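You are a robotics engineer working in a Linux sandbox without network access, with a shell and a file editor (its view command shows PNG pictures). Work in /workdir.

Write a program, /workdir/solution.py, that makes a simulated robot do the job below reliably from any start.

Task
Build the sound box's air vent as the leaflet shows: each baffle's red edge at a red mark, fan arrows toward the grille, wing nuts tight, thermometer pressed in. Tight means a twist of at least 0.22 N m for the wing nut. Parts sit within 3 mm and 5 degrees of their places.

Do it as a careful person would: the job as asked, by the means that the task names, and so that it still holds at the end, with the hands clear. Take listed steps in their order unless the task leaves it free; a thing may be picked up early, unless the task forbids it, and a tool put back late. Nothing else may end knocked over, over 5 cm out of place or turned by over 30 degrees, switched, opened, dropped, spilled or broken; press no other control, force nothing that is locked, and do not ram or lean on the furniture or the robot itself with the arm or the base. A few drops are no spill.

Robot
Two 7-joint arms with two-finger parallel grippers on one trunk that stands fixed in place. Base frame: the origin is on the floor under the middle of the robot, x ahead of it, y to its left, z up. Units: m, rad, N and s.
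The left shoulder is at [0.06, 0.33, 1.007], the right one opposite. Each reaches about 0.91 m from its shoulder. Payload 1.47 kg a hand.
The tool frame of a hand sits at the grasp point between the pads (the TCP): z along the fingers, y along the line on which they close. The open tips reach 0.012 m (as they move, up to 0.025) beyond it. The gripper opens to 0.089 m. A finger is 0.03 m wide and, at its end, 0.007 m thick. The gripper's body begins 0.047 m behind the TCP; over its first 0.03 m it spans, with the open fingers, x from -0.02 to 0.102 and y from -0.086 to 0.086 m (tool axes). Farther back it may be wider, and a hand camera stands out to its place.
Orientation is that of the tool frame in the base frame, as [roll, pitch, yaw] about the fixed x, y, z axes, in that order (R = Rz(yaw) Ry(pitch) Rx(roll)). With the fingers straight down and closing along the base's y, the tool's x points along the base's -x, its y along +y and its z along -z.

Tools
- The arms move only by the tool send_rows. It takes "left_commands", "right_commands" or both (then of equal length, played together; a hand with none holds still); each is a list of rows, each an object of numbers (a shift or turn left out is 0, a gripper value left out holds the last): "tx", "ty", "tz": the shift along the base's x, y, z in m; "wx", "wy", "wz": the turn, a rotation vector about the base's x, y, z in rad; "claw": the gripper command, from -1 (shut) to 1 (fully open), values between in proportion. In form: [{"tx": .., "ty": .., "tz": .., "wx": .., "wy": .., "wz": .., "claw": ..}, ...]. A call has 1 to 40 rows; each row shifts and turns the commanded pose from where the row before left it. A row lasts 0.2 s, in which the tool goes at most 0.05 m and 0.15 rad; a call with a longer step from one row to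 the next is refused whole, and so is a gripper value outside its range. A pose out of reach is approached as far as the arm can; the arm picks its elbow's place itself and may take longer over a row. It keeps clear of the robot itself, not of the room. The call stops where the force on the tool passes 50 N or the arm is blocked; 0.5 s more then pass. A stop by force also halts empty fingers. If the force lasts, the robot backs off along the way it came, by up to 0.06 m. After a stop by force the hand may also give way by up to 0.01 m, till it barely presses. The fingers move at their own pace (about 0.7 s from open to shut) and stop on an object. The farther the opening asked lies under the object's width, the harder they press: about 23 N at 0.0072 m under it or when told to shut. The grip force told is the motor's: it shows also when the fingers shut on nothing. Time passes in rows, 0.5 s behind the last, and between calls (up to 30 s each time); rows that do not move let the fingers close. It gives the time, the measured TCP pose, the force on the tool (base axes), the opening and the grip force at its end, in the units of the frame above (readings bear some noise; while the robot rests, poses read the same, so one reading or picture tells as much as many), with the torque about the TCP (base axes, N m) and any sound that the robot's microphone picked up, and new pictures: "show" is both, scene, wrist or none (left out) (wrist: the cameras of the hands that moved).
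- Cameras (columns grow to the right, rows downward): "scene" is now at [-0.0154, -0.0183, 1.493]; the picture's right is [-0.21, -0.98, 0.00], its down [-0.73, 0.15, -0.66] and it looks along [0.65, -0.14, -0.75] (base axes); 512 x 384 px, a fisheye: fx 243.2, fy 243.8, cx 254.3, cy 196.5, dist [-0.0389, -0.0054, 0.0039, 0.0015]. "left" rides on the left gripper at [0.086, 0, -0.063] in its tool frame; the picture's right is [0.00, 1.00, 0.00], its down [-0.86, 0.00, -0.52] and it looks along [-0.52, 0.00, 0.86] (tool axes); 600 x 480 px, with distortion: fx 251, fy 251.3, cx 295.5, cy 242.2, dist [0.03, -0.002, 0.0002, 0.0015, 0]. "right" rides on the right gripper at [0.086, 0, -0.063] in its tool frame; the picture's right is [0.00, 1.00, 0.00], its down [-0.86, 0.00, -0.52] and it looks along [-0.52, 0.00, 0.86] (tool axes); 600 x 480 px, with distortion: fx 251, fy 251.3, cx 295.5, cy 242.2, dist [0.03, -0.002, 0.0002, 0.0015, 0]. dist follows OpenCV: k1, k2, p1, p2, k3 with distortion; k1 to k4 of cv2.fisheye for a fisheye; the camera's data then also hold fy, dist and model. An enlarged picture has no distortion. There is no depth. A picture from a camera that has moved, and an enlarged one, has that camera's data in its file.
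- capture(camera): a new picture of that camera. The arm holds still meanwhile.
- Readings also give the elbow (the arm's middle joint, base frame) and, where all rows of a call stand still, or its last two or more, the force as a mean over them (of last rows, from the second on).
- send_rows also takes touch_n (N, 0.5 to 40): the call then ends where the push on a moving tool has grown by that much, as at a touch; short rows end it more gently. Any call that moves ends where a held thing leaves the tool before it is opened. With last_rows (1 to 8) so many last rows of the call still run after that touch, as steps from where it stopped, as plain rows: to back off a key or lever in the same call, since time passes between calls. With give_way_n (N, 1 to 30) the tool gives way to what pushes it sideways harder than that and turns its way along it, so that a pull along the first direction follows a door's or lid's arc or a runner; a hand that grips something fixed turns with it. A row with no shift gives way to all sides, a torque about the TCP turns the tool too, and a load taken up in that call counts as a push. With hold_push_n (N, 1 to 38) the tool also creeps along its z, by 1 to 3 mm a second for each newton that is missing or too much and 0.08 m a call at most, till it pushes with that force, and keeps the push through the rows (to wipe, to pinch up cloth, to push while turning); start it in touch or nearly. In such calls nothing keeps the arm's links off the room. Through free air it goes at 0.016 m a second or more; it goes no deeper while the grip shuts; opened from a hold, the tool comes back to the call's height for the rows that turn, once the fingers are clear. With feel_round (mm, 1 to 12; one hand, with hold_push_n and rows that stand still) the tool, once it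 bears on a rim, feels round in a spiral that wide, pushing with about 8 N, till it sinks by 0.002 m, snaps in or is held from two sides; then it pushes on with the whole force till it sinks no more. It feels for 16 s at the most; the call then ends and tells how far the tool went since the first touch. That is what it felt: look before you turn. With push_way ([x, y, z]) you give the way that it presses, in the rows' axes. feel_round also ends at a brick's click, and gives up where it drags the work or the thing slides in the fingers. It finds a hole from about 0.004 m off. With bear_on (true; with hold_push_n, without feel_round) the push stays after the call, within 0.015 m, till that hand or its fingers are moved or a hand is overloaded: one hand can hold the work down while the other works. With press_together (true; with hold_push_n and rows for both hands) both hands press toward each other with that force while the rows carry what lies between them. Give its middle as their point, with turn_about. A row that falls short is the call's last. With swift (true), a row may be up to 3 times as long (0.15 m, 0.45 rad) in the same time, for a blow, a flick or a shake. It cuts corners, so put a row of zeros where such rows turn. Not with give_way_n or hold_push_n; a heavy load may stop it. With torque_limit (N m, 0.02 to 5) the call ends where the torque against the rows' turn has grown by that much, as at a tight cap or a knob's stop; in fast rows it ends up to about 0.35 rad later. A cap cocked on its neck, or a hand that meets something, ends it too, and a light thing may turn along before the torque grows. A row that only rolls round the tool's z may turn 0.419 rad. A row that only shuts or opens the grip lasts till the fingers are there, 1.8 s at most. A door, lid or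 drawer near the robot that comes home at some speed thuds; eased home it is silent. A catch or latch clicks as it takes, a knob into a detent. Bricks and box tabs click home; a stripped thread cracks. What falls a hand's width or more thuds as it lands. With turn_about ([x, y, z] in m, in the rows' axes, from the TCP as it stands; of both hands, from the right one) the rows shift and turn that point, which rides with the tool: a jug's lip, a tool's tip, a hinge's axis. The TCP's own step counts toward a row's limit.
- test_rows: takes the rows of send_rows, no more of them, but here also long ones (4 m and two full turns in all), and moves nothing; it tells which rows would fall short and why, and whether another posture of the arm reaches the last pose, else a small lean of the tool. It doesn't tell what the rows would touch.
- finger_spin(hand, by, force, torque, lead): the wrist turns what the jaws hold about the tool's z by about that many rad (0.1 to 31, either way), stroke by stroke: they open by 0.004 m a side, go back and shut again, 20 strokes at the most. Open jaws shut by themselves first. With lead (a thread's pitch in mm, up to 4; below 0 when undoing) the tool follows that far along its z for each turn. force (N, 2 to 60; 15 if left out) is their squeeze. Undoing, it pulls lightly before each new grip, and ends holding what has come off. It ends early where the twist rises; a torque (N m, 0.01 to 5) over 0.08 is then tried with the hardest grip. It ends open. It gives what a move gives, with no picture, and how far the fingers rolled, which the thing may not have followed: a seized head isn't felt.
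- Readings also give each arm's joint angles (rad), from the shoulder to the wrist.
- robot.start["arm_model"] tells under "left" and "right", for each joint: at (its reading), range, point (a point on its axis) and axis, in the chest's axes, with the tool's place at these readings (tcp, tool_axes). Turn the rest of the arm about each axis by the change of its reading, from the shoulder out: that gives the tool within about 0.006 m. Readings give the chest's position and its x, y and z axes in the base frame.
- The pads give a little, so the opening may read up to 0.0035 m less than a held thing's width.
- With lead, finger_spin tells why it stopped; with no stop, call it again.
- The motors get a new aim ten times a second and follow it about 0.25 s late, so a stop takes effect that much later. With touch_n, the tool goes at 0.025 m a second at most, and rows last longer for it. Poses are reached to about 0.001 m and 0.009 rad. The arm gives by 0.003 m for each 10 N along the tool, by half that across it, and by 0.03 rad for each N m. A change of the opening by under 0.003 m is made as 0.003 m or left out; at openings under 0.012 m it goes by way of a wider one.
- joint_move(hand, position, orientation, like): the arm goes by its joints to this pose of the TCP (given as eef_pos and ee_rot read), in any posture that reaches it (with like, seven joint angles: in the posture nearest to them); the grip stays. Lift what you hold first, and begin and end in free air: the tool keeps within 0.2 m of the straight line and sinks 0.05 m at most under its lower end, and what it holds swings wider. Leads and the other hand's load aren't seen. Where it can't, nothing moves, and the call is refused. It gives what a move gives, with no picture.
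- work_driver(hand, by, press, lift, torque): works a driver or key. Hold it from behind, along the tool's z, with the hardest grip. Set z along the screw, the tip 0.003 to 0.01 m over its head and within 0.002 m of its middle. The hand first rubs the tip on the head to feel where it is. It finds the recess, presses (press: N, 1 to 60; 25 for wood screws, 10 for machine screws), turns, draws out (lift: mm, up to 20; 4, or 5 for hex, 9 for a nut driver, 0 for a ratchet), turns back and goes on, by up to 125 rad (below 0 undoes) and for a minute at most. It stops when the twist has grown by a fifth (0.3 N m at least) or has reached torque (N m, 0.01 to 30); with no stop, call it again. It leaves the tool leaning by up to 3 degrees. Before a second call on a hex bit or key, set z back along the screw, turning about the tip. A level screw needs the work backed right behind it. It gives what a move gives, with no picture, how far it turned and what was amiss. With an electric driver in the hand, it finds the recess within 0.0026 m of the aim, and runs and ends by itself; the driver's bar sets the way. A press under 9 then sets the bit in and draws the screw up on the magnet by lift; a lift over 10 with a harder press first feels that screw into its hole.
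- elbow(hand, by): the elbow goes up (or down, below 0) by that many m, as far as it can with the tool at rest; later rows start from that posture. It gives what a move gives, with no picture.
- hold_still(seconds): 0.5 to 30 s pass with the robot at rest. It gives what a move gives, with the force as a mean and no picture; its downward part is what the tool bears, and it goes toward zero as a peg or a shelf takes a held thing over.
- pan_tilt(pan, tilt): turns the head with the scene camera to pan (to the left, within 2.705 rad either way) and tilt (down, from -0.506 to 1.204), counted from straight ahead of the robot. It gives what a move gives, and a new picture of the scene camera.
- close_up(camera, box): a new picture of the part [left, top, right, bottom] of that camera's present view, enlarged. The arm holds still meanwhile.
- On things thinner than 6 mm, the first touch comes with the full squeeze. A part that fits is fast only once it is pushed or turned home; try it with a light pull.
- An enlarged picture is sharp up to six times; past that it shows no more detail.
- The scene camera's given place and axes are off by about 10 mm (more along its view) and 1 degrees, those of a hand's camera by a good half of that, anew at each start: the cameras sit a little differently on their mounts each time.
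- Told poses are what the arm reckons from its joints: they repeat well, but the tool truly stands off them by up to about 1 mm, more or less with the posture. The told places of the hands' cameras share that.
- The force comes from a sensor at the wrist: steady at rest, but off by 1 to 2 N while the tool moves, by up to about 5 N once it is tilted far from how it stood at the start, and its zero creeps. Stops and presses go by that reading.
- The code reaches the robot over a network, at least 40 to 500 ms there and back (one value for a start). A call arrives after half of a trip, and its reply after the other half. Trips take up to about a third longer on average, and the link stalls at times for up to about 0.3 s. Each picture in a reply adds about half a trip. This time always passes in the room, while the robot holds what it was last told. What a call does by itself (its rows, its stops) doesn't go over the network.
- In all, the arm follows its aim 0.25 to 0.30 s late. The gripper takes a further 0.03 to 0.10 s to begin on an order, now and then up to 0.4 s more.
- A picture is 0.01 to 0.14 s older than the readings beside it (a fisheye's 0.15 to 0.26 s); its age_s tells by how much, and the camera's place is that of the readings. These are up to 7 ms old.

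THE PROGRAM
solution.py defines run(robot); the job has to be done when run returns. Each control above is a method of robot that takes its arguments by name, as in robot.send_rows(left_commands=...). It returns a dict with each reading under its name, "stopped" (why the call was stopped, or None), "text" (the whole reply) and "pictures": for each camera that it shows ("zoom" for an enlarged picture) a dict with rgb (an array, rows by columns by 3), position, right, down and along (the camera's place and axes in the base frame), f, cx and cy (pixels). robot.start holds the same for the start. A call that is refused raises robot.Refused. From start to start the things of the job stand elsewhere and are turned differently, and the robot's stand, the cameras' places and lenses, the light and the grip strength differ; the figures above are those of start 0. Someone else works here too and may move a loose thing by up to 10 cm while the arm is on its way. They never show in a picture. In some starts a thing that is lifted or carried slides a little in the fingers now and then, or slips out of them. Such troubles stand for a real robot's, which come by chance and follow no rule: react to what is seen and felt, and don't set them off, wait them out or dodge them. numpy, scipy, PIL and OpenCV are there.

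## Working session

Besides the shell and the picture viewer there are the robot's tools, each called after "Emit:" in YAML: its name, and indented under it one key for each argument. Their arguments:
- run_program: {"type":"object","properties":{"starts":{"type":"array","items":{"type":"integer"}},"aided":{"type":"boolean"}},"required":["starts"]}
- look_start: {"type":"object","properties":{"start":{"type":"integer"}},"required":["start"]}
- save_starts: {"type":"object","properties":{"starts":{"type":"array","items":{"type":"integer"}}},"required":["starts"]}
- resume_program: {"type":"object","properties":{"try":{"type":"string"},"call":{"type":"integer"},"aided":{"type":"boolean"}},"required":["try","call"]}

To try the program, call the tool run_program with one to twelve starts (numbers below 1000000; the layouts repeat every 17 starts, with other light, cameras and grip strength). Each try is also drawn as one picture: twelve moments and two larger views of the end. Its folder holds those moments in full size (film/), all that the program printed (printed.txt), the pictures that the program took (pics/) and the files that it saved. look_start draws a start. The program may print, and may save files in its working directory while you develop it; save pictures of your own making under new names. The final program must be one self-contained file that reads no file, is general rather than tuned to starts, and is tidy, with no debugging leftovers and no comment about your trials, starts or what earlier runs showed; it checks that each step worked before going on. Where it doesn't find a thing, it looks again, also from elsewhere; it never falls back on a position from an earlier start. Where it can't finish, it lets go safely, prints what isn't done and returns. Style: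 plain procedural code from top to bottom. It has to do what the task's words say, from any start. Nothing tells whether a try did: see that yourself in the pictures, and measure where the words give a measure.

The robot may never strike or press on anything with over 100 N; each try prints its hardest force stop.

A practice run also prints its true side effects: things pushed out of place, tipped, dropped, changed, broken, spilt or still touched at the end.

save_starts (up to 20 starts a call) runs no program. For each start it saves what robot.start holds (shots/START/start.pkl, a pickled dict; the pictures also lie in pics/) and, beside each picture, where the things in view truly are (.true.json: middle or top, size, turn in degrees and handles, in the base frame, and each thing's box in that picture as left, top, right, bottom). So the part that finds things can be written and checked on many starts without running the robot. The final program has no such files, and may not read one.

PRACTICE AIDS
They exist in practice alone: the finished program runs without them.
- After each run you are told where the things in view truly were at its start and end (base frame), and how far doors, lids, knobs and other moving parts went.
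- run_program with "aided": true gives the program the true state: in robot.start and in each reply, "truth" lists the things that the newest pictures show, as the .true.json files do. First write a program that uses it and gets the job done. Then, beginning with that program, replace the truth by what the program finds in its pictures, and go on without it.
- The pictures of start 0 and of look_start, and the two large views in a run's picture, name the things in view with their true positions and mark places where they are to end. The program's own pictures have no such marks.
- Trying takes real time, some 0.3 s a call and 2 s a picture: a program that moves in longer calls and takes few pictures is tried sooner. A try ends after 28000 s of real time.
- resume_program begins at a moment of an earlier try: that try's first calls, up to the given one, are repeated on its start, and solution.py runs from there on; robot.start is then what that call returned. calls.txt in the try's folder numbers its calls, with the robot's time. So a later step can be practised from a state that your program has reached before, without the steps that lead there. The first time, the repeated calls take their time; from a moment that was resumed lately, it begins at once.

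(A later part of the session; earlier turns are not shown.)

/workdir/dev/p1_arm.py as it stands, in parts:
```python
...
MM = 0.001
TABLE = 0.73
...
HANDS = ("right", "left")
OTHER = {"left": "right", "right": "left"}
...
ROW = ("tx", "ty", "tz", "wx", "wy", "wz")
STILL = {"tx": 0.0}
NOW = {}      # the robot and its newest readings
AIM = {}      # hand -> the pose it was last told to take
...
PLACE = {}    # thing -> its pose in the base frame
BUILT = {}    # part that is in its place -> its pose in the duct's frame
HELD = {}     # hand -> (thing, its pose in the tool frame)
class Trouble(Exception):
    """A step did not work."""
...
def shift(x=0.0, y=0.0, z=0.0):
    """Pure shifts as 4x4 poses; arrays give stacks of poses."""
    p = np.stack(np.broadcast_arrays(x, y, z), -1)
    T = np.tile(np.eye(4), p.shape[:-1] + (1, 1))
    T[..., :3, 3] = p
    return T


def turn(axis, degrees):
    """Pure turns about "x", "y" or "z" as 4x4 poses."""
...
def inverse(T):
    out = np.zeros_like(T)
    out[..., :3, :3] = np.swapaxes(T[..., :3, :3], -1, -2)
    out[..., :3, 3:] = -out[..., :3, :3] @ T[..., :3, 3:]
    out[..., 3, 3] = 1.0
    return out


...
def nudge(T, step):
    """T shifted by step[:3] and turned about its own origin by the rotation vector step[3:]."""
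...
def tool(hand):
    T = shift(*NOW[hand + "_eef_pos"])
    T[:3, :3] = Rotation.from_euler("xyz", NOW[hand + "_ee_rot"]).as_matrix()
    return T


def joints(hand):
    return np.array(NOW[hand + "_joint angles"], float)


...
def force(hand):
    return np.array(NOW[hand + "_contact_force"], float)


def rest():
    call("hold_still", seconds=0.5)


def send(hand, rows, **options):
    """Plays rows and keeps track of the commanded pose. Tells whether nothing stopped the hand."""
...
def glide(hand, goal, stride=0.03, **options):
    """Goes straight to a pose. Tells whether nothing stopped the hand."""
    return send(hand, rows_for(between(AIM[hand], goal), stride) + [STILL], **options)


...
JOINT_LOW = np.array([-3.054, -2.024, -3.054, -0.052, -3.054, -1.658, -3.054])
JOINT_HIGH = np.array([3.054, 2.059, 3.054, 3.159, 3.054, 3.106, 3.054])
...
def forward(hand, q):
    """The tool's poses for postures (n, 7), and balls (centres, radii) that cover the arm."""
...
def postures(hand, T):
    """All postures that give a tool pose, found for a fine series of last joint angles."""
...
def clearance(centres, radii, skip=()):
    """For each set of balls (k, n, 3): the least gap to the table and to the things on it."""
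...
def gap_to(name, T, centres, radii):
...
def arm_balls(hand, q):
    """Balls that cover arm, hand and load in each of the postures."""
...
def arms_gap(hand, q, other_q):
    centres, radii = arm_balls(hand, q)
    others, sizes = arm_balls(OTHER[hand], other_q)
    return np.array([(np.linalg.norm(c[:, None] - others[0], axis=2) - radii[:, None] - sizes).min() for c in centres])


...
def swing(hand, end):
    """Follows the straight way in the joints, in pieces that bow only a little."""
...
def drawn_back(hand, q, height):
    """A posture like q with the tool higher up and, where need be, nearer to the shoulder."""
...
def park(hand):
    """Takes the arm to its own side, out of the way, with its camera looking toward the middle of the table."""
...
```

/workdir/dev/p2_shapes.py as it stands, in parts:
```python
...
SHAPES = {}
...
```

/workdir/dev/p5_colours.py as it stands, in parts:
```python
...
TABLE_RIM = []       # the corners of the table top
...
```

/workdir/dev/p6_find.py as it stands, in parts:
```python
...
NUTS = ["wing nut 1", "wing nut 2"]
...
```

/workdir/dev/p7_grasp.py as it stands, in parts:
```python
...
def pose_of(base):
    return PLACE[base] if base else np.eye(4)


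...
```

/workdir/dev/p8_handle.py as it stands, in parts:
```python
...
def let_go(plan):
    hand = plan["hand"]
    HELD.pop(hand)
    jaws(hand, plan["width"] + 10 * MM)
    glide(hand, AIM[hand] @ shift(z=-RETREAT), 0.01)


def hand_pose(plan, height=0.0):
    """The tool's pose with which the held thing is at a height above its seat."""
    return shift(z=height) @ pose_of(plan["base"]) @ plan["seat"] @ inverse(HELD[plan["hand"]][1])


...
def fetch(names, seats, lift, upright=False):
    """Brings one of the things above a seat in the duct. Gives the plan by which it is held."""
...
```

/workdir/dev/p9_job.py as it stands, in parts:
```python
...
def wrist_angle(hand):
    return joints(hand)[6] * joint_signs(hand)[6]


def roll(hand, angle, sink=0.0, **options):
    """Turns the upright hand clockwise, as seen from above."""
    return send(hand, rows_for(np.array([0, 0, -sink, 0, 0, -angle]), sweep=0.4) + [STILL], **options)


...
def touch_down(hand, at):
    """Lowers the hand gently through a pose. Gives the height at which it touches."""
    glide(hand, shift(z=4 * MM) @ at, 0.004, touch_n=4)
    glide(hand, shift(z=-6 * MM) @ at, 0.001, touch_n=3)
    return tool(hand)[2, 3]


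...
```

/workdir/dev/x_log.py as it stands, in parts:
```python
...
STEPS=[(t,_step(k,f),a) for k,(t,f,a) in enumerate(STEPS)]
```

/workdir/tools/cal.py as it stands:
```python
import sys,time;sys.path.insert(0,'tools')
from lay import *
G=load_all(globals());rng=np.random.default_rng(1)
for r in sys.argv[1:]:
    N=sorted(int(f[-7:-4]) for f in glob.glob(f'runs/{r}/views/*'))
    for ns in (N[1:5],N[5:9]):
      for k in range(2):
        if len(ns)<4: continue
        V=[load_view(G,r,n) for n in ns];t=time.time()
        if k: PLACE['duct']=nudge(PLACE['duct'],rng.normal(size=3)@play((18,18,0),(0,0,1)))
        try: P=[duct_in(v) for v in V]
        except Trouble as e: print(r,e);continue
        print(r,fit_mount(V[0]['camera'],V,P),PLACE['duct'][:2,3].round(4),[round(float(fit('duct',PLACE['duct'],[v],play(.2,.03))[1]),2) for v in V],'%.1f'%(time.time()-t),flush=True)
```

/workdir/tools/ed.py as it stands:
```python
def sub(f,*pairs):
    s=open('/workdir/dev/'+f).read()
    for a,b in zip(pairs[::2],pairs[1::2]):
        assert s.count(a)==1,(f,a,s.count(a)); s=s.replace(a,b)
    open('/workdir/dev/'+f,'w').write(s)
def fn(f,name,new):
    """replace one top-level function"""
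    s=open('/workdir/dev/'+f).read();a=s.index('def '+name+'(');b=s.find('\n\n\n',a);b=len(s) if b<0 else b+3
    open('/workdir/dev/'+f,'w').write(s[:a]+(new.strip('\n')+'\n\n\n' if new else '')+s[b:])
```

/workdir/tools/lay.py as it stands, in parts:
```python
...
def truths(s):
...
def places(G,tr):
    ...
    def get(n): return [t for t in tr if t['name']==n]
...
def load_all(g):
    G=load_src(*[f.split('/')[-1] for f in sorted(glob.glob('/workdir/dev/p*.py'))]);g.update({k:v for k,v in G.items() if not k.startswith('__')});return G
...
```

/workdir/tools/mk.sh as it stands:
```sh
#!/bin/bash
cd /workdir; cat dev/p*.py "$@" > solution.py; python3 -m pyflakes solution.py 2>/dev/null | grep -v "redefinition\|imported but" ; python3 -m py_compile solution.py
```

```bash
cd /workdir && export OMP_NUM_THREADS=1 && sed -i 's/P=\[duct_in(v) for v in V\]/P=[fit_widely("duct",PLACE["duct"],[v],play((20,20,10),(.8,.8,1.5)))[0] for v in V]/' tools/cal.py && python3 tools/cal.py 014_start{0,2,3,7}; awk '/STEP 9/,0' runs/014_start6/log.txt | tail -n +70 | grep -v '  \. ' | grep -v "fit follow\|FOLLOW.*True" | cut -c1-170 | head -50; awk '/STEP 9/,0' runs/014_start6/log.txt | grep "touch_n': 3" | cut -c1-120 | tail -n +12
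```

```text
014_start0 True [ 0.6938 -0.1403] [0.98, 0.97, 1.0, 0.98] 2.2
014_start0 True [ 0.6938 -0.1403] [0.98, 0.97, 1.0, 0.98] 3.0
014_start2 True [ 0.6443 -0.0356] [1.0, 0.99, 1.0, 0.98] 2.3
014_start2 True [ 0.6443 -0.0356] [1.0, 0.99, 1.0, 0.98] 2.0
014_start3 True [ 0.6   -0.144] [1.0, 1.0, 0.99, 0.97] 1.7
014_start3 True [ 0.6   -0.144] [1.0, 1.0, 0.99, 0.97] 1.9
014_start7 True [ 0.6193 -0.136 ] [0.99, 0.99, 1.0, 0.97] 1.6
014_start7 True [ 0.6193 -0.136 ] [0.99, 0.99, 1.0, 0.97] 1.6
014_start7 True [ 0.6198 -0.1356] [1.0, 0.98, 0.99, 0.98] 1.7
014_start7 True [ 0.6198 -0.1356] [1.0, 0.98, 0.99, 0.98] 1.7
[417 765] SEARCH wing nut 1 ['0.96', '0.96', '0.96'] (706.7 -263.0 790.1 | 0.0 -0.0 175.2) ERR(-0.3 -1.0 0.6 yaw 0 tilt 0/0) 0.9s
[417 765] SEARCH wing nut 2 ['0.95', '0.95', '0.95'] (702.7 -317.4 790.1 | 0.0 0.0 175.0) ERR(-0.3 -0.4 0.6 yaw 0 tilt 0/0) 0.5s
[417 765] STEP 9 screw_on_nut (-187,) real 716 cpu 65
[417 765] PLAN wing nut 2 right to duct cost 0.6 grasp (-0.0 -0.0 36.5 | 180.0 0.0 180.0) 0.3s
[435 795] fit sight_stud stud [('r', 433), ('r', 435)] share 0.99 d (-0.8 0.3 0.1 | 0.0 0.0 0.0) 
[497 922] STEP 10 screw_on_nut (187,) real 886 cpu 66
[497 922] PLAN wing nut 1 right to None cost 0.9 grasp (8.4 -0.0 37.4 | 180.0 -20.0 180.0) 0.5s
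[513 950] fit sight_load wing nut 1 [('r', 513)] share 0.60 d (0.1 -0.1 -0.0 | 0.1 0.0 0.0) ERR(0.0 -0.9 0.5 yaw -1 tilt 0/0)
[515 955] LOWER wing nut 1 0.2
[517 958] PLAN wing nut 1 left to duct cost 0.3 grasp (0.0 0.0 36.5 | 180.0 0.0 0.0) 0.1s
[540 1002] fit sight_stud stud [('l', 538), ('l', 540)] share 1.00 d (0.4 0.1 0.5 | 0.0 0.0 0.0) 
[572 1053] TROUBLE the wing nut does not find its stud
[578 1062] fit sight_load wing nut 1 [('l', 578)] share 0.20 d (-0.0 -0.7 0.6 | 0.2 -0.0 0.0) ERR(1.2 -1.7 5.5 yaw -0 tilt 0/4)
[580 1067] LOWER wing nut 1 6.2
[601 1099] SEARCH wing nut 1 ['0.09', '0.06', '0.06'] (732.5 -241.9 790.1 | -0.0 -0.0 26.1) ERR(16.5 -36.9 -53.4 yaw -37 tilt 0/0) 0.8s
[601 1099] SEARCH wing nut 1 ['0.09', '0.06', '0.06'] (732.5 -241.9 790.1 | -0.0 -0.0 26.1) ERR(16.5 -36.9 -53.4 yaw -37 tilt 0/0) 0.4s
[606 1107] SEARCH wing nut 1 [] [] [] 0.3s
[606 1107] SEARCH wing nut 1 [] [] [] 0.0s
[611 1114] SEARCH wing nut 1 ['0.06', '0.05', '0.04'] (597.6 -471.0 790.0 | -0.0 -0.0 106.9) ERR(-118.4 -266.0 -53.5 yaw 44 tilt 0/0) 0.6s
[611 1114] SEARCH wing nut 1 ['0.06', '0.05', '0.04'] (597.6 -471.0 790.0 | -0.0 -0.0 106.9) ERR(-118.4 -266.0 -53.5 yaw 44 tilt 0/0) 0.4s
[616 1121] SEARCH wing nut 1 ['0.03', '0.01', '0.01'] (464.4 -463.9 789.9 | -0.0 -0.0 72.1) ERR(-251.6 -258.9 -53.6 yaw 9 tilt 0/0) 0.8s
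[616 1121] SEARCH wing nut 1 ['0.03', '0.01', '0.01'] (464.4 -463.9 789.9 | -0.0 -0.0 72.1) ERR(-251.6 -258.9 -53.6 yaw 9 tilt 0/0) 0.4s
[621 1130] SEARCH wing nut 1 ['0.27', '0.25', '0.19'] (775.9 -196.7 790.4 | 0.0 -0.0 -80.2) ERR(59.9 8.3 -53.1 yaw 37 tilt 0/0) 0.6s
[621 1130] FOLLOW wing nut 1 False colour 0.73
[621 1130] SEARCH wing nut 1 ['0.27', '0.25', '0.19'] (775.9 -196.7 790.4 | 0.0 -0.0 -80.2) ERR(59.9 8.3 -53.1 yaw 37 tilt 0/0) 0.4s
[626 1137] SEARCH wing nut 1 ['0.05', '0.04', '0.04'] (599.8 -330.3 790.0 | -0.0 0.0 -107.7) ERR(-116.2 -125.3 -53.5 yaw 9 tilt 0/0) 0.6s
[626 1137] SEARCH wing nut 1 ['0.05', '0.04', '0.04'] (599.8 -330.3 790.0 | -0.0 0.0 -107.7) ERR(-116.2 -125.3 -53.5 yaw 9 tilt 0/0) 0.4s
[631 1146] SEARCH wing nut 1 ['0.03', '0.03', '0.02'] (478.7 -282.8 789.9 | 0.0 0.0 179.3) ERR(-237.3 -77.8 -53.6 yaw -64 tilt 0/0) 0.9s
[631 1146] SEARCH wing nut 1 ['0.03', '0.03', '0.02'] (478.7 -282.8 789.9 | 0.0 0.0 179.3) ERR(-237.3 -77.8 -53.6 yaw -64 tilt 0/0) 0.3s
[637 1156] SEARCH wing nut 1 ['0.25', '0.24', '0.18'] (858.9 -7.8 789.9 | 0.0 -0.0 -82.9) ERR(142.9 197.2 -53.6 yaw 34 tilt 0/0) 0.7s
[637 1156] FOLLOW wing nut 1 False colour 0.83
[637 1156] SEARCH wing nut 1 ['0.25', '0.24', '0.18'] (858.9 -7.8 789.9 | 0.0 -0.0 -82.9) ERR(142.9 197.2 -53.6 yaw 34 tilt 0/0) 0.4s
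[642 1164] SEARCH wing nut 1 ['0.37', '0.37', '0.16'] (538.3 -38.4 789.9 | -0.0 -0.0 -92.4) ERR(18.3 -2.3 60.4 yaw -3 tilt 0/0) 0.6s
[642 1164] FOLLOW wing nut 1 False colour 0.63
[642 1164] SEARCH wing nut 1 ['0.37', '0.37', '0.16'] (538.3 -38.4 789.9 | -0.0 -0.0 -92.4) ERR(18.3 -2.3 60.4 yaw -3 tilt 0/0) 0.4s
[647 1172] SEARCH wing nut 1 ['0.64', '0.54', '0.53'] (492.9 -37.8 789.9 | -0.0 0.0 -92.8) ERR(-27.1 -1.8 60.4 yaw -4 tilt 0/0) 0.6s
[647 1172] STEP 10 screw_on_nut (187,) real 1126 cpu 83
[647 1172] PLAN wing nut 1 left to duct cost 0.2 grasp (-0.0 -0.0 36.5 | 180.0 0.0 180.0) 0.1s
[655 1187] FOLLOW wing nut 1 False colour 0.00
[655 1187] TROUBLE the wing nut is not where it was
[673 1216] SEARCH wing nut 1 ['0.09', '0.08', '0.06'] (674.6 -299.5 790.1 | 0.0 -0.0 -94.4) ERR(-41.4 -94.5 -53.4 yaw 23 tilt 0/0) 0.6s
[673 1216] SEARCH wing nut 1 ['0.09', '0.08', '0.06'] (674.6 -299.5 790.1 | 0.0 -0.0 -94.4) ERR(-41.4 -94.5 -53.4 yaw 23 tilt 0/0) 0.4s
[678 1224] SEARCH wing nut 1 [] [] [] 0.1s
[678 1224] SEARCH wing nut 1 [] [] [] 0.0s
[683 1231] SEARCH wing nut 1 ['0.14', '0.07', '0.06'] (601.9 -476.6 790.0 | -0.0 -0.0 -91.8) ERR(-114.1 -271.6 -53.5 yaw 25 tilt 0/0) 0.5s
[683 1231] FOLLOW wing nut 1 False colour 0.33
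[683 1231] SEARCH wing nut 1 ['0.14', '0.07', '0.06'] (601.9 -476.6 790.0 | -0.0 -0.0 -91.8) ERR(-114.1 -271.6 -53.5 yaw 25 tilt 0/0) 0.4s
[688 1239] SEARCH wing nut 1 ['0.06', '0.06', '0.04'] (465.0 -467.0 789.8 | -0.0 -0.0 67.9) ERR(-251.0 -262.0 -53.7 yaw 5 tilt 0/0) 0.4s
[688 1239] SEARCH wing nut 1 ['0.06', '0.06', '0.04'] (465.0 -467.0 789.8 | -0.0 -0.0 67.9) ERR(-251.0 -262.0 -53.7 yaw 5 tilt 0/0) 0.3s
[693 1247] SEARCH wing nut 1 ['0.39', '0.38', '0.34'] (773.6 -185.3 790.1 | 0.0 -0.0 -80.1) ERR(57.6 19.7 -53.4 yaw 37 tilt 0/0) 0.5s
[437 800]   . send_ r {'touch_n': 3} (719.7 -202.5 887.1 | 180.0 0.0 101.1) F [0.4, -0.9, 0.9] M [0.12, 0.03, -0.01] w 3
[440 805]   . send_ r {'touch_n': 3} (716.3 -203.5 886.4 | -180.0 0.0 101.6) F [0.0, -0.8, 0.6] M [0.14, 0.01, -0.02] w 
[542 1007]   . send_ l {'touch_n': 3} (656.9 163.7 890.0 | -179.8 0.1 71.6) F [0.9, -0.2, 1.2] M [0.03, 0.1, -0.01] w 3.
[545 1012]   . send_ l {'touch_n': 3} (652.5 165.1 889.5 | -179.8 0.1 71.1) F [0.5, -0.3, 0.6] M [0.03, 0.09, -0.03] w 3
[548 1017]   . send_ l {'touch_n': 3} (652.3 165.3 890.0 | -179.7 -0.3 71.7) F [0.1, 0.1, 0.1] M [0.04, 0.15, 0.0] w 3.2
[551 1021]   . send_ l {'touch_n': 3} (653.9 166.4 890.9 | 179.8 0.0 71.1) F [0.4, -0.3, 0.5] M [0.11, 0.08, -0.02] w 3.
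[554 1026]   . send_ l {'touch_n': 3} (653.2 163.7 891.3 | -180.0 0.2 71.6) F [0.6, -0.5, 1.1] M [0.08, 0.1, -0.02] w 3.
[557 1030]   . send_ l {'touch_n': 3} (653.9 164.6 891.9 | -179.9 -0.1 71.3) F [0.3, -0.1, 0.8] M [0.02, 0.08, -0.02] w 
[560 1035]   . send_ l {'touch_n': 3} (652.2 165.3 891.5 | -179.9 0.0 71.4) F [0.8, -0.4, 0.7] M [0.05, 0.13, 0.02] w 3.
[563 1039]   . send_ l {'touch_n': 3} (653.9 167.8 892.0 | -179.7 0.0 71.4) F [0.9, -0.6, 0.8] M [0.07, 0.14, -0.02] w 3
[566 1044]   . send_ l {'touch_n': 3} (651.4 163.9 891.4 | -179.7 0.0 71.4) F [1.0, 1.9, 0.5] M [0.07, 0.16, -0.01] w 3.
[569 1048]   . send_ l {'touch_n': 3} (655.3 167.7 892.1 | -179.8 0.0 71.4) F [1.0, -0.8, 1.0] M [0.1, 0.1, -0.02] w 3.2
[572 1053]   . send_ l {'touch_n': 3} (651.4 162.0 893.0 | -179.7 -0.1 71.4) F [0.4, 1.8, 0.9] M [0.13, 0.08, -0.03] w 2
```

```bash
cd /workdir && cat > /tmp/xr.py <<'E'
def run(robot):
    NOW.update(robot.start,robot=robot);h='right';AIM[h]=tool(h)
    at=AIM[h].copy();at[:3,3]=[.7180,-.2030,.8868]
    def rep(t,ok): print(t,ok,((tool(h)-at)[:3,3]*1e3).round(1),force(h),NOW[h+'_wrist_torque'],NOW.get('heard') or '')
    for x,y in ((0,4),(0,0),(0,1),(0,-1),(1.5,0),(-1.5,0),(0,2.5),(0,-2.5),(0,0)):
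        print('---',x,y)
        touch_down(h,at@shift(x*MM,y*MM));rep('down',0)
        rep('pull',send(h,[{'tz':.0005}]*8+[STILL],touch_n=2))
        for k in range(3): rep(' up',send(h,[{'tz':.0012},STILL,STILL]))
    for x,y in ((0,4),(0,0),(0,1),(0,-2.5)):
        print('--- side',x,y)
        touch_down(h,at@shift(x*MM,y*MM));rep('down',0)
        rep('side',send(h,[{'tx':.0005}]*8+[STILL],touch_n=2.5))
        rep('side',send(h,[{'tx':-.0005}]*8+[STILL],touch_n=2.5))
        rep(' up',send(h,[{'tz':.001}]*5))
    print('--- turn')
    touch_down(h,at);rep('down',0)
    rep('turn',roll(h,np.pi,.5*MM))
    rep('pull',send(h,[{'tz':.0005}]*8+[STILL],touch_n=2))
E
tools/mk.sh dev/x_log.py /tmp/xr.py
```

```text
(no output)
```

Emit:
resume_program:
  try: "014_start6"
  call: 359
  aided: true

```text
start 6: the program ran to its end; ended at 806 s after 78 calls; force stops 0; side effects: vent nut1 is still touched; picture: runs/015_start6/film.png
truly, at the start (base frame, m): plywood duct middle [0.706, -0.009, 0.79], turned -74.0 degrees; green grille middle [0.544, -0.372, 0.781], turned -91.0 degrees; fan middle [0.666, -0.495, 0.776], turned -45.0 degrees; baffle board middle [0.507, 0.425, 0.781], turned -84.0 degrees; baffle board middle [0.512, 0.375, 0.781], turned -84.0 degrees; baffle board middle [0.518, 0.326, 0.781], turned -84.0 degrees; baffle board middle [0.523, 0.276, 0.781], turned -84.0 degrees; dust filter middle [0.545, -0.312, 0.781], turned -91.0 degrees; duct lid middle [0.496, -0.011, 0.746], turned -93.0 degrees; wing nut middle [0.707, -0.262, 0.799], turned -5.0 degrees; wing nut middle [0.703, -0.317, 0.799], turned -5.0 degrees; dial thermometer middle [0.835, -0.387, 0.742], turned -33.0 degrees; fan holder middle [0.544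, -0.377, 0.741], turned -91.0 degrees; wing nut holder middle [0.702, -0.322, 0.762], turned -95.0 degrees; baffle holder middle [0.515, 0.351, 0.741], turned -84.0 degrees
truly, at the end (base frame, m): plywood duct middle [0.685, -0.019, 0.79], turned -80.0 degrees; baffle board middle [0.683, -0.012, 0.786], turned 100.0 degrees; baffle board middle [0.701, -0.106, 0.786], turned 100.0 degrees; baffle board middle [0.692, -0.059, 0.786], turned -80.0 degrees; baffle board middle [0.675, 0.035, 0.786], turned -80.0 degrees; dust filter middle [0.709, -0.153, 0.786], turned -80.0 degrees; duct lid middle [0.685, -0.02, 0.851], turned -80.0 degrees; wing nut middle [0.707, -0.262, 0.799], turned -5.0 degrees; wing nut middle [0.718, -0.203, 0.858], turned -79.0 degrees; dial thermometer middle [0.835, -0.387, 0.742], turned -33.0 degrees; wing nut holder middle [0.702, -0.322, 0.762], turned -95.0 degrees; fan holder middle [0.544, -0.377, 0.741], turned -91.0 degrees; leaflet middle [0.978, 0.058, 0.863], turned -98.0 degrees
01] 
pull True [ 0.7 -1.3  4.2] [-0.3 -0.5  0.3] [0.08, -0.05, -0.01] 
 up True [ 0.4 -1.3  6. ] [ 0.  -0.7  0.1] [0.11, -0.01, 0.0] 
 up True [ 0.6 -1.4  7. ] [-0.1 -0.5  0. ] [0.08, -0.02, -0.01] 
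 up True [ 0.5 -1.5  7.9] [ 0.  -0.9  0.2] [0.13, 0.0, -0.01] 
--- 0 2.5
down 0 [1.8 1.3 0.1] [ 0.  -0.5  0.1] [0.1, 0.0, -0.01] 
pull False [1.8 1.3 0.1] [-0.7 -0.6 -0.5] [0.1, -0.02, -0.01] 
 up True [1.8 1.3 0.1] [-0.1 -0.7 -2.1] [0.15, -0.04, -0.01] 
 up True [2.1 1.1 3.1] [-0.1 -0.3  0.1] [0.04, -0.01, -0.01] 
 up True [2.1 1.1 3.6] [ 0.  -0.6  0. ] [0.09, -0.01, -0.01] 
--- 0 -2.5
down 0 [-2.  -0.5  0.6] [-0.3 -0.3  0.4] [0.05, -0.02, -0.02] 
pull True [-2.1 -0.6  4.6] [-0.1 -0.5  0.2] [0.08, -0.01, -0.02] 
 up True [-2.  -0.8  5.4] [ 0.  -0.6  0.2] [0.09, 0.01, -0.01] 
 up True [-2.  -0.7  7.1] [ 0.1 -0.7  0. ] [0.1, 0.01, -0.01] 
 up True [-2.2 -0.7  7.7] [-0.1 -0.5 -0.1] [0.09, -0.02, -0.01] 
--- 0 0
down 0 [-0.2 -0.7  0.7] [-0.1 -0.6  0.6] [0.09, -0.01, 0.0] 
pull True [-0.4 -0.6  4.6] [-0.3 -0.9  0.1] [0.15, -0.04, 0.0] 
 up True [-0.5 -0.6  5.4] [ 0.1 -0.8 -0.1] [0.13, 0.01, 0.0] 
 up True [-0.6 -0.5  7.2] [-0.1 -0.7  0. ] [0.11, -0.01, -0.01] 
 up True [-0.6 -0.6  8. ] [-0.2 -0.8 -0.2] [0.12, -0.04, -0.01] 
--- side 0 4
down 0 [3.4 1.4 0. ] [-1.5 -0.6  0.7] [0.12, 0.0, -0.02] 
side False [4.8 1.1 0.2] [0.8 0.2 0. ] [0.06, -0.01, 0.01] 
side False [2.8 0.9 0. ] [-1.3 -1.2  0.7] [0.11, 0.03, -0.04] 
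 up True [3.3 0.9 5.7] [ 0.  -0.7  0. ] [0.11, -0.01, -0.02] 
--- side 0 0
down 0 [0.  0.4 0.5] [ 0.1 -0.8  0.9] [0.1, -0.02, -0.01] 
side False [0.5 0.1 0.2] [-0.1 -0.9 -0.2] [0.11, 0.03, -0.01] 
side False [0.4 0.1 0.2] [ 0.5 -0.9  0.3] [0.11, -0.01, -0.02] 
 up True [0.4 0.5 5.6] [-0.2 -0.6 -0.1] [0.1, -0.03, -0.01] 
--- side 0 1
down 0 [ 1.   0.1 -0.1] [ 0.1 -0.4  0.6] [0.06, -0.02, -0.02] 
side False [ 1.   0.1 -0.1] [ 0.  -0.6  0.3] [0.09, 0.03, -0.01] 
side False [ 0.9  0.1 -0.1] [ 0.2 -0.6  0.5] [0.1, -0.03, -0.02] 
 up True [ 1.1 -0.1  5.6] [-0.1 -0.7  0.3] [0.11, -0.02, -0.01] 
--- side 0 -2.5
down 0 [-2.2 -0.4  0.8] [ 0.  -0.8  0.6] [0.11, -0.02, -0.01] 
side False [-1.4 -0.6  0. ] [-0.5 -0.8 -0.4] [0.06, 0.08, -0.01] 
side False [-1.4 -0.6  0. ] [ 0.1 -1.  -0.1] [0.13, -0.01, -0.01] 
 up True [-1.2 -0.3  5.6] [ 0.2 -0.9  0.1] [0.13, 0.02, -0.01] 
--- turn
down 0 [-0.4  0.2  0.5] [-0.1 -1.4  0.3] [0.21, -0.01, -0.02] 
turn True [-0.1 -0.9 -0.1] [-0.7 -2.8  0.3] [0.05, 0.0, 0.01] 
pull False [-0.1 -0.8 -0.1] [-0.6 -3.3  0. ] [0.07, 0.04, 0.01]
```

```bash
cd /workdir && head -30 runs/015_start6/printed.txt | cut -c1-80
```

```text
--- 0 4
down 0 [4.4 0.3 0.2] [ 0.2 -0.5  0.2] [0.06, 0.02, -0.01] 
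pull True [4.5 0.4 4.8] [ 0.1 -0.7  0.1] [0.11, 0.01, -0.01] 
 up True [4.5 0.2 5.6] [-0.2 -0.3  0.1] [0.04, -0.02, -0.01] 
 up True [4.3 0.4 6.3] [ 0.2 -0.5  0. ] [0.07, 0.03, -0.01] 
 up True [4.3 0.2 7.2] [ 0.1 -0.5  0. ] [0.07, 0.01, -0.01] 
--- 0 0
down 0 [-0.4  0.2 -0.5] [-0.4 -1.1  0.6] [0.08, 0.04, -0.01] 
pull False [-0.4  0.2 -0.5] [-0.2 -0.8 -0.5] [0.08, 0.0, -0.01] 
 up True [-0.4  0.2 -0.5] [ 0.2 -0.5 -1.9] [0.07, 0.0, -0.01] 
 up True [-0.2  0.   2.6] [ 0.  -0.5 -0.1] [0.07, 0.01, 0.0] 
 up True [-0.2 -0.2  3.1] [ 0.2 -0.6  0. ] [0.08, 0.04, -0.01] 
--- 0 1
down 0 [ 1.1 -0.2  0. ] [ 0.1 -0.6  0. ] [0.11, -0.02, -0.01] 
pull False [ 1.1 -0.2  0. ] [-0.5 -0.7 -0.7] [0.1, 0.0, -0.01] 
 up True [ 1.1 -0.2  0. ] [ 0.3 -0.6 -2.1] [0.12, -0.01, -0.01] 
 up True [ 1.6 -0.3  2.6] [ 0.2 -0.6  0.1] [0.09, 0.03, -0.01] 
 up True [ 1.1 -0.2  3.1] [ 0.1 -0.6 -0.3] [0.1, 0.02, -0.01] 
--- 0 -1
down 0 [-0.5  0.1  0. ] [ 0.2 -0.6  1.4] [0.08, 0.0, -0.01] 
pull True [-0.8  0.1  4.7] [ 0.1 -0.6 -0.1] [0.09, 0.02, -0.01] 
 up True [-0.7  0.   5.7] [-0.1 -0.7  0.2] [0.1, -0.01, -0.01] 
 up True [-0.6  0.   6.5] [ 0.1 -0.6 -0.2] [0.09, 0.02, 0.0] 
 up True [-0.8 -0.1  8. ] [ 0.1 -0.3 -0.1] [0.05, 0.02, 0.0] 
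--- 1.5 0
down 0 [-0.6  1.   0.2] [-0.1 -0.5  0.1] [0.1, 0.0, -0.02] 
pull False [-0.6  1.   0.2] [-0.1 -1.4 -0.3] [0.13, 0.02, -0.01] 
 up True [-0.6  1.   0.2] [-0.3 -2.7 -1.6] [0.06, 0.05, 0.01] 
 up True [-0.3  1.6  2.2] [-0.1 -0.5  0.1] [0.08, 0.0, -0.01] 
 up True [-0.3  1.4  4.3] [-0.1 -0.6  0. ] [0.09, -0.02, -0.01] 
```

```bash
cd /workdir && export OMP_NUM_THREADS=1
python3 - <<'E'
import sys;sys.path.insert(0,'tools')
from ed import *
fn('p1_arm.py','way_is_free','''
def freedom(hand, way):
    """What share of the wanted room the arm has on a way through postures. Near its ends less is wanted."""
    q = np.concatenate([np.linspace(a, b, int(np.abs(b - a).max() / 0.06) + 8) for a, b in zip(way, way[1:])])
    gap = np.minimum(clearance(*arm_balls(hand, q)), arms_gap(hand, q, joints(OTHER[hand])))
    tcp = forward(hand, q)[0][:, :3, 3]
    for share in (1.0, 0.7, 0.5, 0.3):
        wanted = np.min([gap[k] + 0.1 * share ** 2 * np.linalg.norm(tcp - tcp[k], axis=1) for k in (0, -1)], 0)
        if np.all(gap > np.minimum(wanted - 3 * MM, 0.025 * share)):
            return share
    return 0.0
''')
fn('p1_arm.py','travel','''
def ways_between(hand, start, end):
    """Ways from one posture to another, the plainest first."""
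    for rises in sorted(itertools.product((0, 0.06, 0.14, 0.25), repeat=2), key=sum):
        yield [start] + [drawn_back(hand, q, rise) for q, rise in zip((start, end), rises) if rise] + [end]
    chance = np.random.default_rng(int(NOW["time"]))
    for rises in chance.uniform(0.02, 0.25, (60, 3)):
        middle = np.clip(chance.normal((start + end) / 2, 0.3), JOINT_LOW + 0.2, JOINT_HIGH - 0.2)
        yield [start] + [drawn_back(hand, q, rise) for q, rise in zip((start, middle, end), rises)] + [end]


def travel(hand, end):
    """Takes the arm to a posture through free air."""
    if np.abs(joints(hand) - end).max() < 0.01:
        return
    best, most = None, 0.0
    for way in ways_between(hand, joints(hand), end):
        share = freedom(hand, way)
        if share > most:
            best, most = way, share
        if most == 1.0:
            break
    if not best:
        raise Trouble("no free way for the %s arm" % hand)
    for q in best[1:]:
        swing(hand, q)
    rest()
''')
E
cat > tools/fake.py <<'E'
"""fake.py LAYOUTS: plays the job on a kinematic stand-in with perfect sight; reports planning troubles. JIT=seed moves things a bit."""
import sys,time,os;sys.path.insert(0,'tools')
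from lay import *
G=load_all(globals())
class Fake:
    class Refused(Exception): pass
    def __init__(s):
        s.q={'left':np.array([0.677,-0.323,-0.265,2.133,-0.087,1.323,-2.695]),'right':np.array([1.098,-0.559,-0.431,2.129,-0.223,1.529,-2.407])}
        s.T={h:forward(h,s.q[h])[0][0] for h in HANDS};s.w={h:.0888 for h in HANDS};s.t=0;s.notes=[]
    def r(s):
        s.t+=2;d={'stopped':None,'time':s.t,'heard':None}
        for h in HANDS: d.update({h+'_eef_pos':s.T[h][:3,3],h+'_ee_rot':Rotation.from_matrix(s.T[h][:3,:3]).as_euler('xyz'),h+'_joint angles':s.q[h],h+'_grip_width':s.w[h],h+'_contact_force':[0,0,0],h+'_wrist_torque':[0,0,1]})
        return d
    def hold_still(s,seconds): return s.r()
    def joint_move(s,hand,position,orientation,like):
        s.q[hand]=np.array(like);s.T[hand]=forward(hand,s.q[hand])[0][0];return s.r()
    def send_rows(s,left_commands=None,right_commands=None,**o):
        h='left' if left_commands else 'right'
        for row in left_commands or right_commands:
            st=[row.get(k,0.) for k in ROW]
            if 'claw' in row: s.w[h]=(row['claw']+1)*.0444 or s.width
            if np.any(st):
                s.T[h]=nudge(s.T[h],st);Q=postures(h,s.T[h])
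                if not len(Q): s.notes.append('OUT');continue
                d=np.abs(Q-s.q[h]).max(1)
                if d.min()>.6: s.notes.append('JUMP')
                s.q[h]=Q[np.argmin(np.sum((Q-s.q[h])**2,1))]
        return s.r()
def wrap(n,f): o=G[n];G[n]=lambda *a,**k:f(o,*a,**k)
def route(o,*a):
    p=o(*a);R.width=p['width'];tl=lambda a:np.degrees(np.arccos(min(1,-a[2,2])))
    R.notes.append('%s%.0f/%.0f(%.1f)'%(p['hand'][0],tl(p['from']@p['grasp']),tl(pose_of(p['base'])@p['seat']@p['grasp']),p['cost']));return p
def trav(o,*a):
    F.clear();o(*a)
    if F and (max(F)<1 or len(F)>16): R.notes.append('way%.1f@%d'%(max(F),np.argmax(F)))
F=[];wrap('freedom',lambda o,*a:F.append(o(*a)) or F[-1]);wrap('travel',trav);wrap('choose_route',route)
for n in ('close_view','sight_load','sight_base','find_thread','tighten','run_down','check_plates'): G[n]=lambda *a,**k:None
G['follow']=lambda *a,**k:True
def nut(x):
    p=fetch([n for n in NUTS if n not in BUILT],shift(x*MM,0,.12)@turn('z',np.arange(0,360,30)),.03,True);h=p['hand']
    roll(h,np.pi/2-wrist_angle(h));roll(h,-np.pi);glide(h,shift(z=hand_pose(p)[2,3]-AIM[h][2,3])@AIM[h]);roll(h,np.pi);let_go(p);BUILT[p['name']]=inverse(PLACE['duct'])@PLACE[p['name']]
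G['lower']=(lambda o:lambda p:o(p)*0)(G['lower'])
for s in map(int,sys.argv[1:]):
    for d in (PLACE,BUILT,HELD,NOW): d.clear()
    SHAPES.pop('duct',None);PLACE.update(places(G,truths(s)));D=PLACE['duct'];t=time.time();R=Fake();R.width=.015;NOW.update(R.r(),robot=R)
    if s%17==14: PLACE['thermometer']=shift(*PLACE['thermometer'][:2,3],TABLE+.006)@turn('x',180.)
    for h in HANDS: AIM[h]=tool(h)
    x,y=D[:2,3];TABLE_RIM[:]=[[x-.29,y-.65,TABLE],[x-.29,y+.65,TABLE],[x+.4,y+.65,TABLE],[x+.4,y-.65,TABLE]];out=[]
    for h in HANDS: park(h)
    for k,(text,f,a) in enumerate(STEPS):
        R.notes=[]
        try: (nut if f.__name__ in('screw_on_nut','start_nut') else (lambda *a:0) if f.__name__ in('tighten_nut','check_plates','press_thermometer') else f)(*a)
        except (Trouble,KeyError) as e:
            R.notes.append('FAIL '+str(e));HELD.clear()
        if R.notes: out.append('%d:'%k+' '.join(dict.fromkeys(R.notes)))
    print(s,' | '.join(out),'%.0fs'%(time.time()-t),flush=True)
E
(python3 tools/fake.py 0 1 2 3 4 5 6 7 8 > /tmp/f1 2>&1 &  python3 tools/fake.py 9 10 11 12 13 14 15 16 > /tmp/f2 2>&1; wait); cat /tmp/f1 /tmp/f2
```

```text
0 1:r5/5(0.5) | 2:r15/15(0.4) | 3:r20/20(0.8) | 4:r5/5(0.7) | 5:l30/30(2.2) | 6:l35/35(2.5) | 7:l20/20(0.9) | 8:r10/10(0.4) way0.7@57 | 9:r20/20(0.8) r0/0(0.3) | 10:r20/20(1.1) l0/0(0.6) | 11:r33/40(1.5) 11s
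1 1:r0/0(0.5) | 2:r5/5(0.4) | 3:r5/5(0.6) | 4:r0/0(0.3) | 5:r5/5(0.5) | 6:r20/20(0.6) | 7:l0/0(0.3) | 8:r0/0(0.2) | 9:r0/0(0.2) | 10:r0/0(0.6) | 11:r23/50(1.5) 7s
2 1:r0/0(0.5) | 2:r15/15(1.3) | 3:r25/25(1.6) JUMP | 4:l25/25(0.9) | 5:l15/15(0.8) | 6:l15/15(0.5) | 7:l5/5(0.5) | 8:r5/5(0.2) | 9:r0/0(0.2) | 10:r0/0(0.7) l0/0(0.5) | 11:r19/70(2.4) FAIL the right hand does not reach 7s
3 1:r0/0(0.5) | 2:r0/0(0.3) | 3:r5/5(0.6) | 4:r5/5(0.6) | 5:r10/10(0.9) | 6:r20/20(1.0) | 7:l15/15(0.5) JUMP | 8:r5/5(0.3) JUMP way0.7@23 | 9:r0/0(0.2) | 10:r0/0(0.2) | 11:r22/60(2.5) 10s
4 1:r0/0(0.5) | 2:r20/20(0.6) | 3:r25/25(1.2) | 4:l10/10(0.6) | 5:l5/5(0.4) | 6:l5/5(0.3) | 7:l0/0(0.3) | 8:l0/0(0.2) way0.7@5 | 9:r0/0(0.2) | 10:r0/0(0.4) l0/0(0.2) | 11:r20/16(2.2) l38/40(1.6) 15s
5 1:r10/10(0.5) | 2:r25/25(0.9) | 3:r30/30(1.4) | 4:l25/25(2.4) | 5:l15/15(1.0) | 6:l20/20(0.8) | 7:l10/10(0.3) | 8:l20/20(0.7) | 9:r0/0(0.8) | 10:r20/20(0.6) l0/0(0.2) | 11:r33/40(1.8) FAIL the right hand does not reach 6s
6 1:r10/10(0.6) | 2:r25/25(0.7) | 3:r25/25(1.2) JUMP | 4:l30/30(2.1) | 5:l20/20(1.1) | 6:l20/20(1.0) | 7:l10/10(0.4) | 8:l20/20(0.7) | 9:r0/0(0.7) | 10:r10/10(0.5) l0/0(0.2) | 11:r43/30(2.1) FAIL the right hand does not reach 7s
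7 1:r5/5(0.6) | 2:r0/0(1.2) | 3:r15/15(0.8) | 4:r10/10(0.5) | 5:r5/5(0.6) | 6:r15/15(0.4) | 7:l15/15(0.5) | 8:r0/0(0.2) way0.7@16 | 9:r0/0(0.2) | 10:r0/0(0.8) l0/0(0.6) | 11:r9/10(0.3) 10s
8 1:r0/0(0.5) | 2:r0/0(0.3) | 3:r5/5(0.6) JUMP | 4:r20/20(1.5) | 5:l20/20(0.9) | 6:l20/20(1.0) | 7:l10/10(0.4) | 8:r0/0(0.2) | 9:r0/0(0.2) | 10:r0/0(0.4) | 11:r29/24(2.9) l38/40(1.5) 10s
9 1:r15/15(0.6) | 2:r30/30(1.5) | 3:r40/40(2.1) | 4:l0/0(1.5) l25/25(1.3) | 5:l10/10(1.9) | 6:l20/20(0.7) | 7:l15/15(0.4) | 8:l20/20(1.0) | 9:r0/0(1.2) | 10:r10/10(0.7) l0/0(0.5) | 11:r17/12(1.9) l18/60(1.7) 12s
10 1:r0/0(0.5) | 2:r0/0(0.3) | 3:r0/0(0.5) | 4:r10/10(0.7) | 5:l0/0(0.3) | 6:l10/10(0.4) | 7:l5/5(0.4) | 8:r0/0(0.2) | 9:r0/0(0.2) | 10:r0/0(0.3) | 11:r25/50(1.7) 7s
11 1:r0/0(0.5) | 2:r10/10(0.3) | 3:r15/15(0.7) | 4:r0/0(0.8) | 5:l15/15(0.9) | 6:l15/15(0.9) | 7:l5/5(0.3) | 8:r0/0(0.2) | 9:r0/0(0.2) | 10:r0/0(0.4) l0/0(0.2) | 11:r17/12(2.0) l18/60(1.7) 14s
12 1:r0/0(0.5) | 2:r15/15(0.5) | 3:r20/20(0.9) | 4:l20/20(1.4) | 5:l15/15(0.7) | 6:l20/20(0.6) | 7:l5/5(0.3) | 8:r0/0(0.2) way1.0@28 | 9:r0/0(0.2) | 10:r0/0(0.4) l0/0(0.2) | 11:r17/12(2.4) l28/50(1.6) 12s
13 1:r10/10(0.6) | 2:r5/5(0.3) | 3:r10/10(0.7) | 4:r10/10(1.2) | 5:l20/20(1.3) | 6:r20/20(0.9) | 7:l20/20(0.6) | 8:r0/0(0.2) | 9:r0/0(0.2) | 10:r0/0(0.8) | 11:FAIL no hand can bring the thermometer to its place 5s
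14 1:r25/25(1.2) | 2:r0/0(0.3) | 3:r0/0(0.5) | 4:l5/5(0.3) | 5:l10/10(0.4) | 6:l15/15(0.8) | 7:l20/20(1.0) | 8:r5/5(0.2) way0.5@18 | 9:r0/0(0.5) l0/0(0.4) | 10:r0/0(0.2) | 11:FAIL no hand can bring the thermometer to its place 10s
15 1:r0/0(0.5) | 2:r0/0(0.3) | 3:r5/5(0.6) | 4:r5/5(0.5) | 5:r5/5(0.9) | 6:l20/20(1.0) JUMP | 7:l5/5(0.3) JUMP | 8:r0/0(0.3) | 9:r0/0(0.2) | 10:r0/0(0.4) | 11:r34/40(1.7) 7s
16 1:r0/0(0.7) | 2:r0/0(0.3) | 3:r0/0(0.6) | 4:r0/0(0.3) | 5:l20/20(0.8) | 6:r0/0(0.8) | 7:l5/5(0.4) | 8:r5/5(0.3) JUMP | 9:r0/0(0.2) | 10:r0/0(0.3) | 11:r33/40(1.5) 6s
```

```bash
cd /workdir && export OMP_NUM_THREADS=1 && python3 - <<'E' 
import sys
src=open('tools/fake.py').read()
src=src.replace("for s in map(int,sys.argv[1:]):","""
def dbg(o,hand,way):
    r=o(hand,way)
    if hand in HELD and HELD[hand][0]=='lid' and len(F)<=16:
        q = np.concatenate([np.linspace(a, b, int(np.abs(b - a).max() / 0.06) + 8) for a, b in zip(way, way[1:])]);c,rd=arm_balls(hand,q)
        g={n:gap_to(n,T,c,rd) for n,T in PLACE.items() if n!='lid'};g['table']=(c[...,2]-rd).min(1)-TABLE
        print(len(F),r,{n:(int(x[0]*1e3),int(x.min()*1e3),int(x.argmin()),int(x[-1]*1e3)) for n,x in g.items() if x.min()<.025},len(q))
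    return r
wrap('freedom',dbg)
for s in (0,14):""")
exec(src)
E
```

```text
1 0.0 {'duct': (5, -7, 10, 21), 'baffle 1': (50, 6, 14, 30), 'baffle 2': (43, -9, 12, 30), 'baffle 3': (35, -5, 12, 32), 'baffle 4': (48, -2, 7, 30), 'filter': (50, 0, 12, 31), 'grille': (20, 4, 3, 30), 'fan': (27, 0, 4, 32)} 22
2 0.0 {'duct': (5, -5, 10, 21), 'baffle 1': (50, 5, 11, 30), 'baffle 2': (43, -2, 6, 30), 'baffle 3': (35, -8, 9, 32), 'baffle 4': (48, 1, 7, 30), 'filter': (50, -2, 11, 31), 'grille': (20, 7, 3, 30), 'fan': (27, -2, 10, 32)} 34
3 0.0 {'duct': (5, -5, 14, 21), 'baffle 1': (50, 9, 16, 30), 'baffle 2': (43, 0, 15, 30), 'baffle 3': (35, 6, 15, 32), 'baffle 4': (48, 2, 16, 30), 'filter': (50, 8, 17, 31), 'grille': (20, 3, 13, 30), 'fan': (27, -1, 14, 32)} 31
4 0.0 {'duct': (5, -4, 12, 21), 'baffle 1': (50, 17, 15, 30), 'baffle 2': (43, 9, 15, 30), 'baffle 3': (35, 10, 14, 32), 'baffle 4': (48, 11, 15, 30), 'filter': (50, 17, 16, 31), 'grille': (20, 5, 13, 30), 'fan': (27, 4, 13, 32)} 43
5 0.0 {'duct': (5, -6, 3, 21), 'baffle 1': (50, 5, 9, 30), 'baffle 2': (43, -1, 5, 30), 'baffle 3': (35, -10, 7, 32), 'baffle 4': (48, 4, 6, 30), 'filter': (50, -6, 8, 31), 'grille': (20, 4, 8, 30), 'fan': (27, -3, 8, 32)} 44
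6 0.0 {'duct': (5, 0, 6, 21), 'grille': (20, 16, 6, 30), 'fan': (27, 22, 6, 32)} 32
7 0.0 {'duct': (5, -3, 12, 21), 'baffle 1': (50, 24, 14, 30), 'baffle 2': (43, 14, 14, 30), 'baffle 3': (35, 14, 14, 32), 'baffle 4': (48, 18, 14, 30), 'grille': (20, 7, 12, 30), 'fan': (27, 8, 13, 32)} 54
8 0.0 {'duct': (5, 0, 6, 21), 'grille': (20, 16, 6, 30), 'fan': (27, 22, 6, 32)} 45
9 0.0 {'duct': (5, -5, 3, 21), 'baffle 1': (50, 16, 6, 30), 'baffle 2': (43, 2, 6, 30), 'baffle 3': (35, 3, 5, 32), 'baffle 4': (48, 7, 6, 30), 'filter': (50, 14, 7, 31), 'grille': (20, 7, 3, 30), 'fan': (27, 1, 4, 32)} 42
10 0.0 {'duct': (5, -3, 5, 21), 'baffle 3': (35, 24, 5, 32), 'grille': (20, 8, 5, 30), 'fan': (27, 12, 5, 32)} 36
11 0.0 {'duct': (5, 0, 6, 21), 'grille': (20, 16, 6, 30), 'fan': (27, 22, 6, 32)} 55
12 0.0 {'duct': (5, 0, 11, 21), 'grille': (20, 14, 11, 30), 'fan': (27, 19, 12, 32)} 50
13 0.0 {'duct': (5, -3, 5, 21), 'baffle 3': (35, 24, 5, 32), 'grille': (20, 8, 5, 30), 'fan': (27, 12, 5, 32)} 46
14 0.0 {'duct': (5, 0, 6, 21), 'grille': (20, 16, 6, 30), 'fan': (27, 22, 6, 32)} 51
15 0.0 {'duct': (5, -3, 5, 21), 'baffle 3': (35, 24, 5, 32), 'grille': (20, 8, 5, 30), 'fan': (27, 12, 5, 32)} 56
16 0.0 {'duct': (5, -3, 5, 21), 'baffle 3': (35, 24, 5, 32), 'grille': (20, 8, 5, 30), 'fan': (27, 12, 5, 32)} 52
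0 1:r5/5(0.5) | 2:r15/15(0.4) | 3:r20/20(0.8) | 4:r5/5(0.7) | 5:l30/30(2.2) | 6:l35/35(2.5) | 7:l20/20(0.9) | 8:r10/10(0.4) way0.7@57 | 9:r20/20(0.8) r0/0(0.3) | 10:r20/20(1.1) l0/0(0.6) | 11:r33/40(1.5) 10s
1 0.0 {'duct': (15, -7, 12, 21), 'baffle 1': (50, -7, 12, 30), 'baffle 2': (50, 5, 13, 30), 'baffle 3': (50, -2, 12, 32), 'baffle 4': (50, 1, 14, 29), 'filter': (50, -3, 11, 31), 'grille': (38, -3, 13, 30), 'fan': (50, -11, 12, 31)} 21
2 0.0 {'duct': (15, -7, 10, 21), 'baffle 1': (50, 2, 10, 30), 'baffle 2': (50, 2, 10, 30), 'baffle 3': (50, 0, 10, 32), 'baffle 4': (50, 10, 10, 29), 'filter': (50, 3, 11, 31), 'grille': (38, 0, 10, 30), 'fan': (50, -8, 7, 31)} 33
3 0.0 {'duct': (15, -5, 13, 21), 'baffle 1': (50, 11, 20, 30), 'baffle 2': (50, 16, 19, 30), 'baffle 3': (50, 9, 17, 32), 'baffle 4': (50, 12, 19, 29), 'filter': (50, 13, 20, 31), 'grille': (38, 0, 15, 30), 'fan': (50, 4, 16, 31)} 31
4 0.0 {'duct': (15, -2, 13, 21), 'baffle 3': (50, 20, 16, 32), 'grille': (38, 9, 15, 30), 'fan': (50, 16, 15, 31)} 43
5 0.0 {'duct': (15, -6, 8, 21), 'baffle 1': (50, 18, 10, 30), 'baffle 2': (50, 0, 9, 30), 'baffle 3': (50, 0, 8, 32), 'baffle 4': (50, 8, 9, 29), 'filter': (50, 22, 10, 31), 'grille': (38, 9, 5, 30), 'fan': (50, 2, 6, 31)} 42
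6 0.3 {'duct': (15, 12, 7, 21)} 33
7 0.0 {'duct': (15, 1, 12, 21), 'grille': (38, 16, 14, 30)} 52
8 0.3 {'duct': (15, 12, 7, 21)} 45
9 0.0 {'duct': (15, -6, 3, 21), 'baffle 2': (50, 10, 8, 30), 'baffle 3': (50, 4, 7, 32), 'baffle 4': (50, 20, 8, 29), 'grille': (38, 9, 5, 30), 'fan': (50, 2, 7, 31)} 51
10 0.3 {'duct': (15, 11, 9, 21)} 57
11 0.3 {'duct': (15, 12, 7, 21)} 54
12 0.0 {'duct': (15, 3, 12, 21), 'grille': (38, 21, 13, 30)} 60
13 0.3 {'duct': (15, 11, 9, 21)} 67
14 0.3 {'duct': (15, 12, 7, 21)} 62
15 0.3 {'duct': (15, 11, 9, 21)} 70
16 0.3 {'duct': (15, 11, 9, 21)} 76
14 1:r25/25(1.2) | 2:r0/0(0.3) | 3:r0/0(0.5) | 4:l5/5(0.3) | 5:l10/10(0.4) | 6:l15/15(0.8) | 7:l20/20(1.0) | 8:r5/5(0.2) way0.5@18 | 9:r0/0(0.5) l0/0(0.4) | 10:r0/0(0.2) | 11:FAIL no hand can bring the thermometer to its place 9s
```

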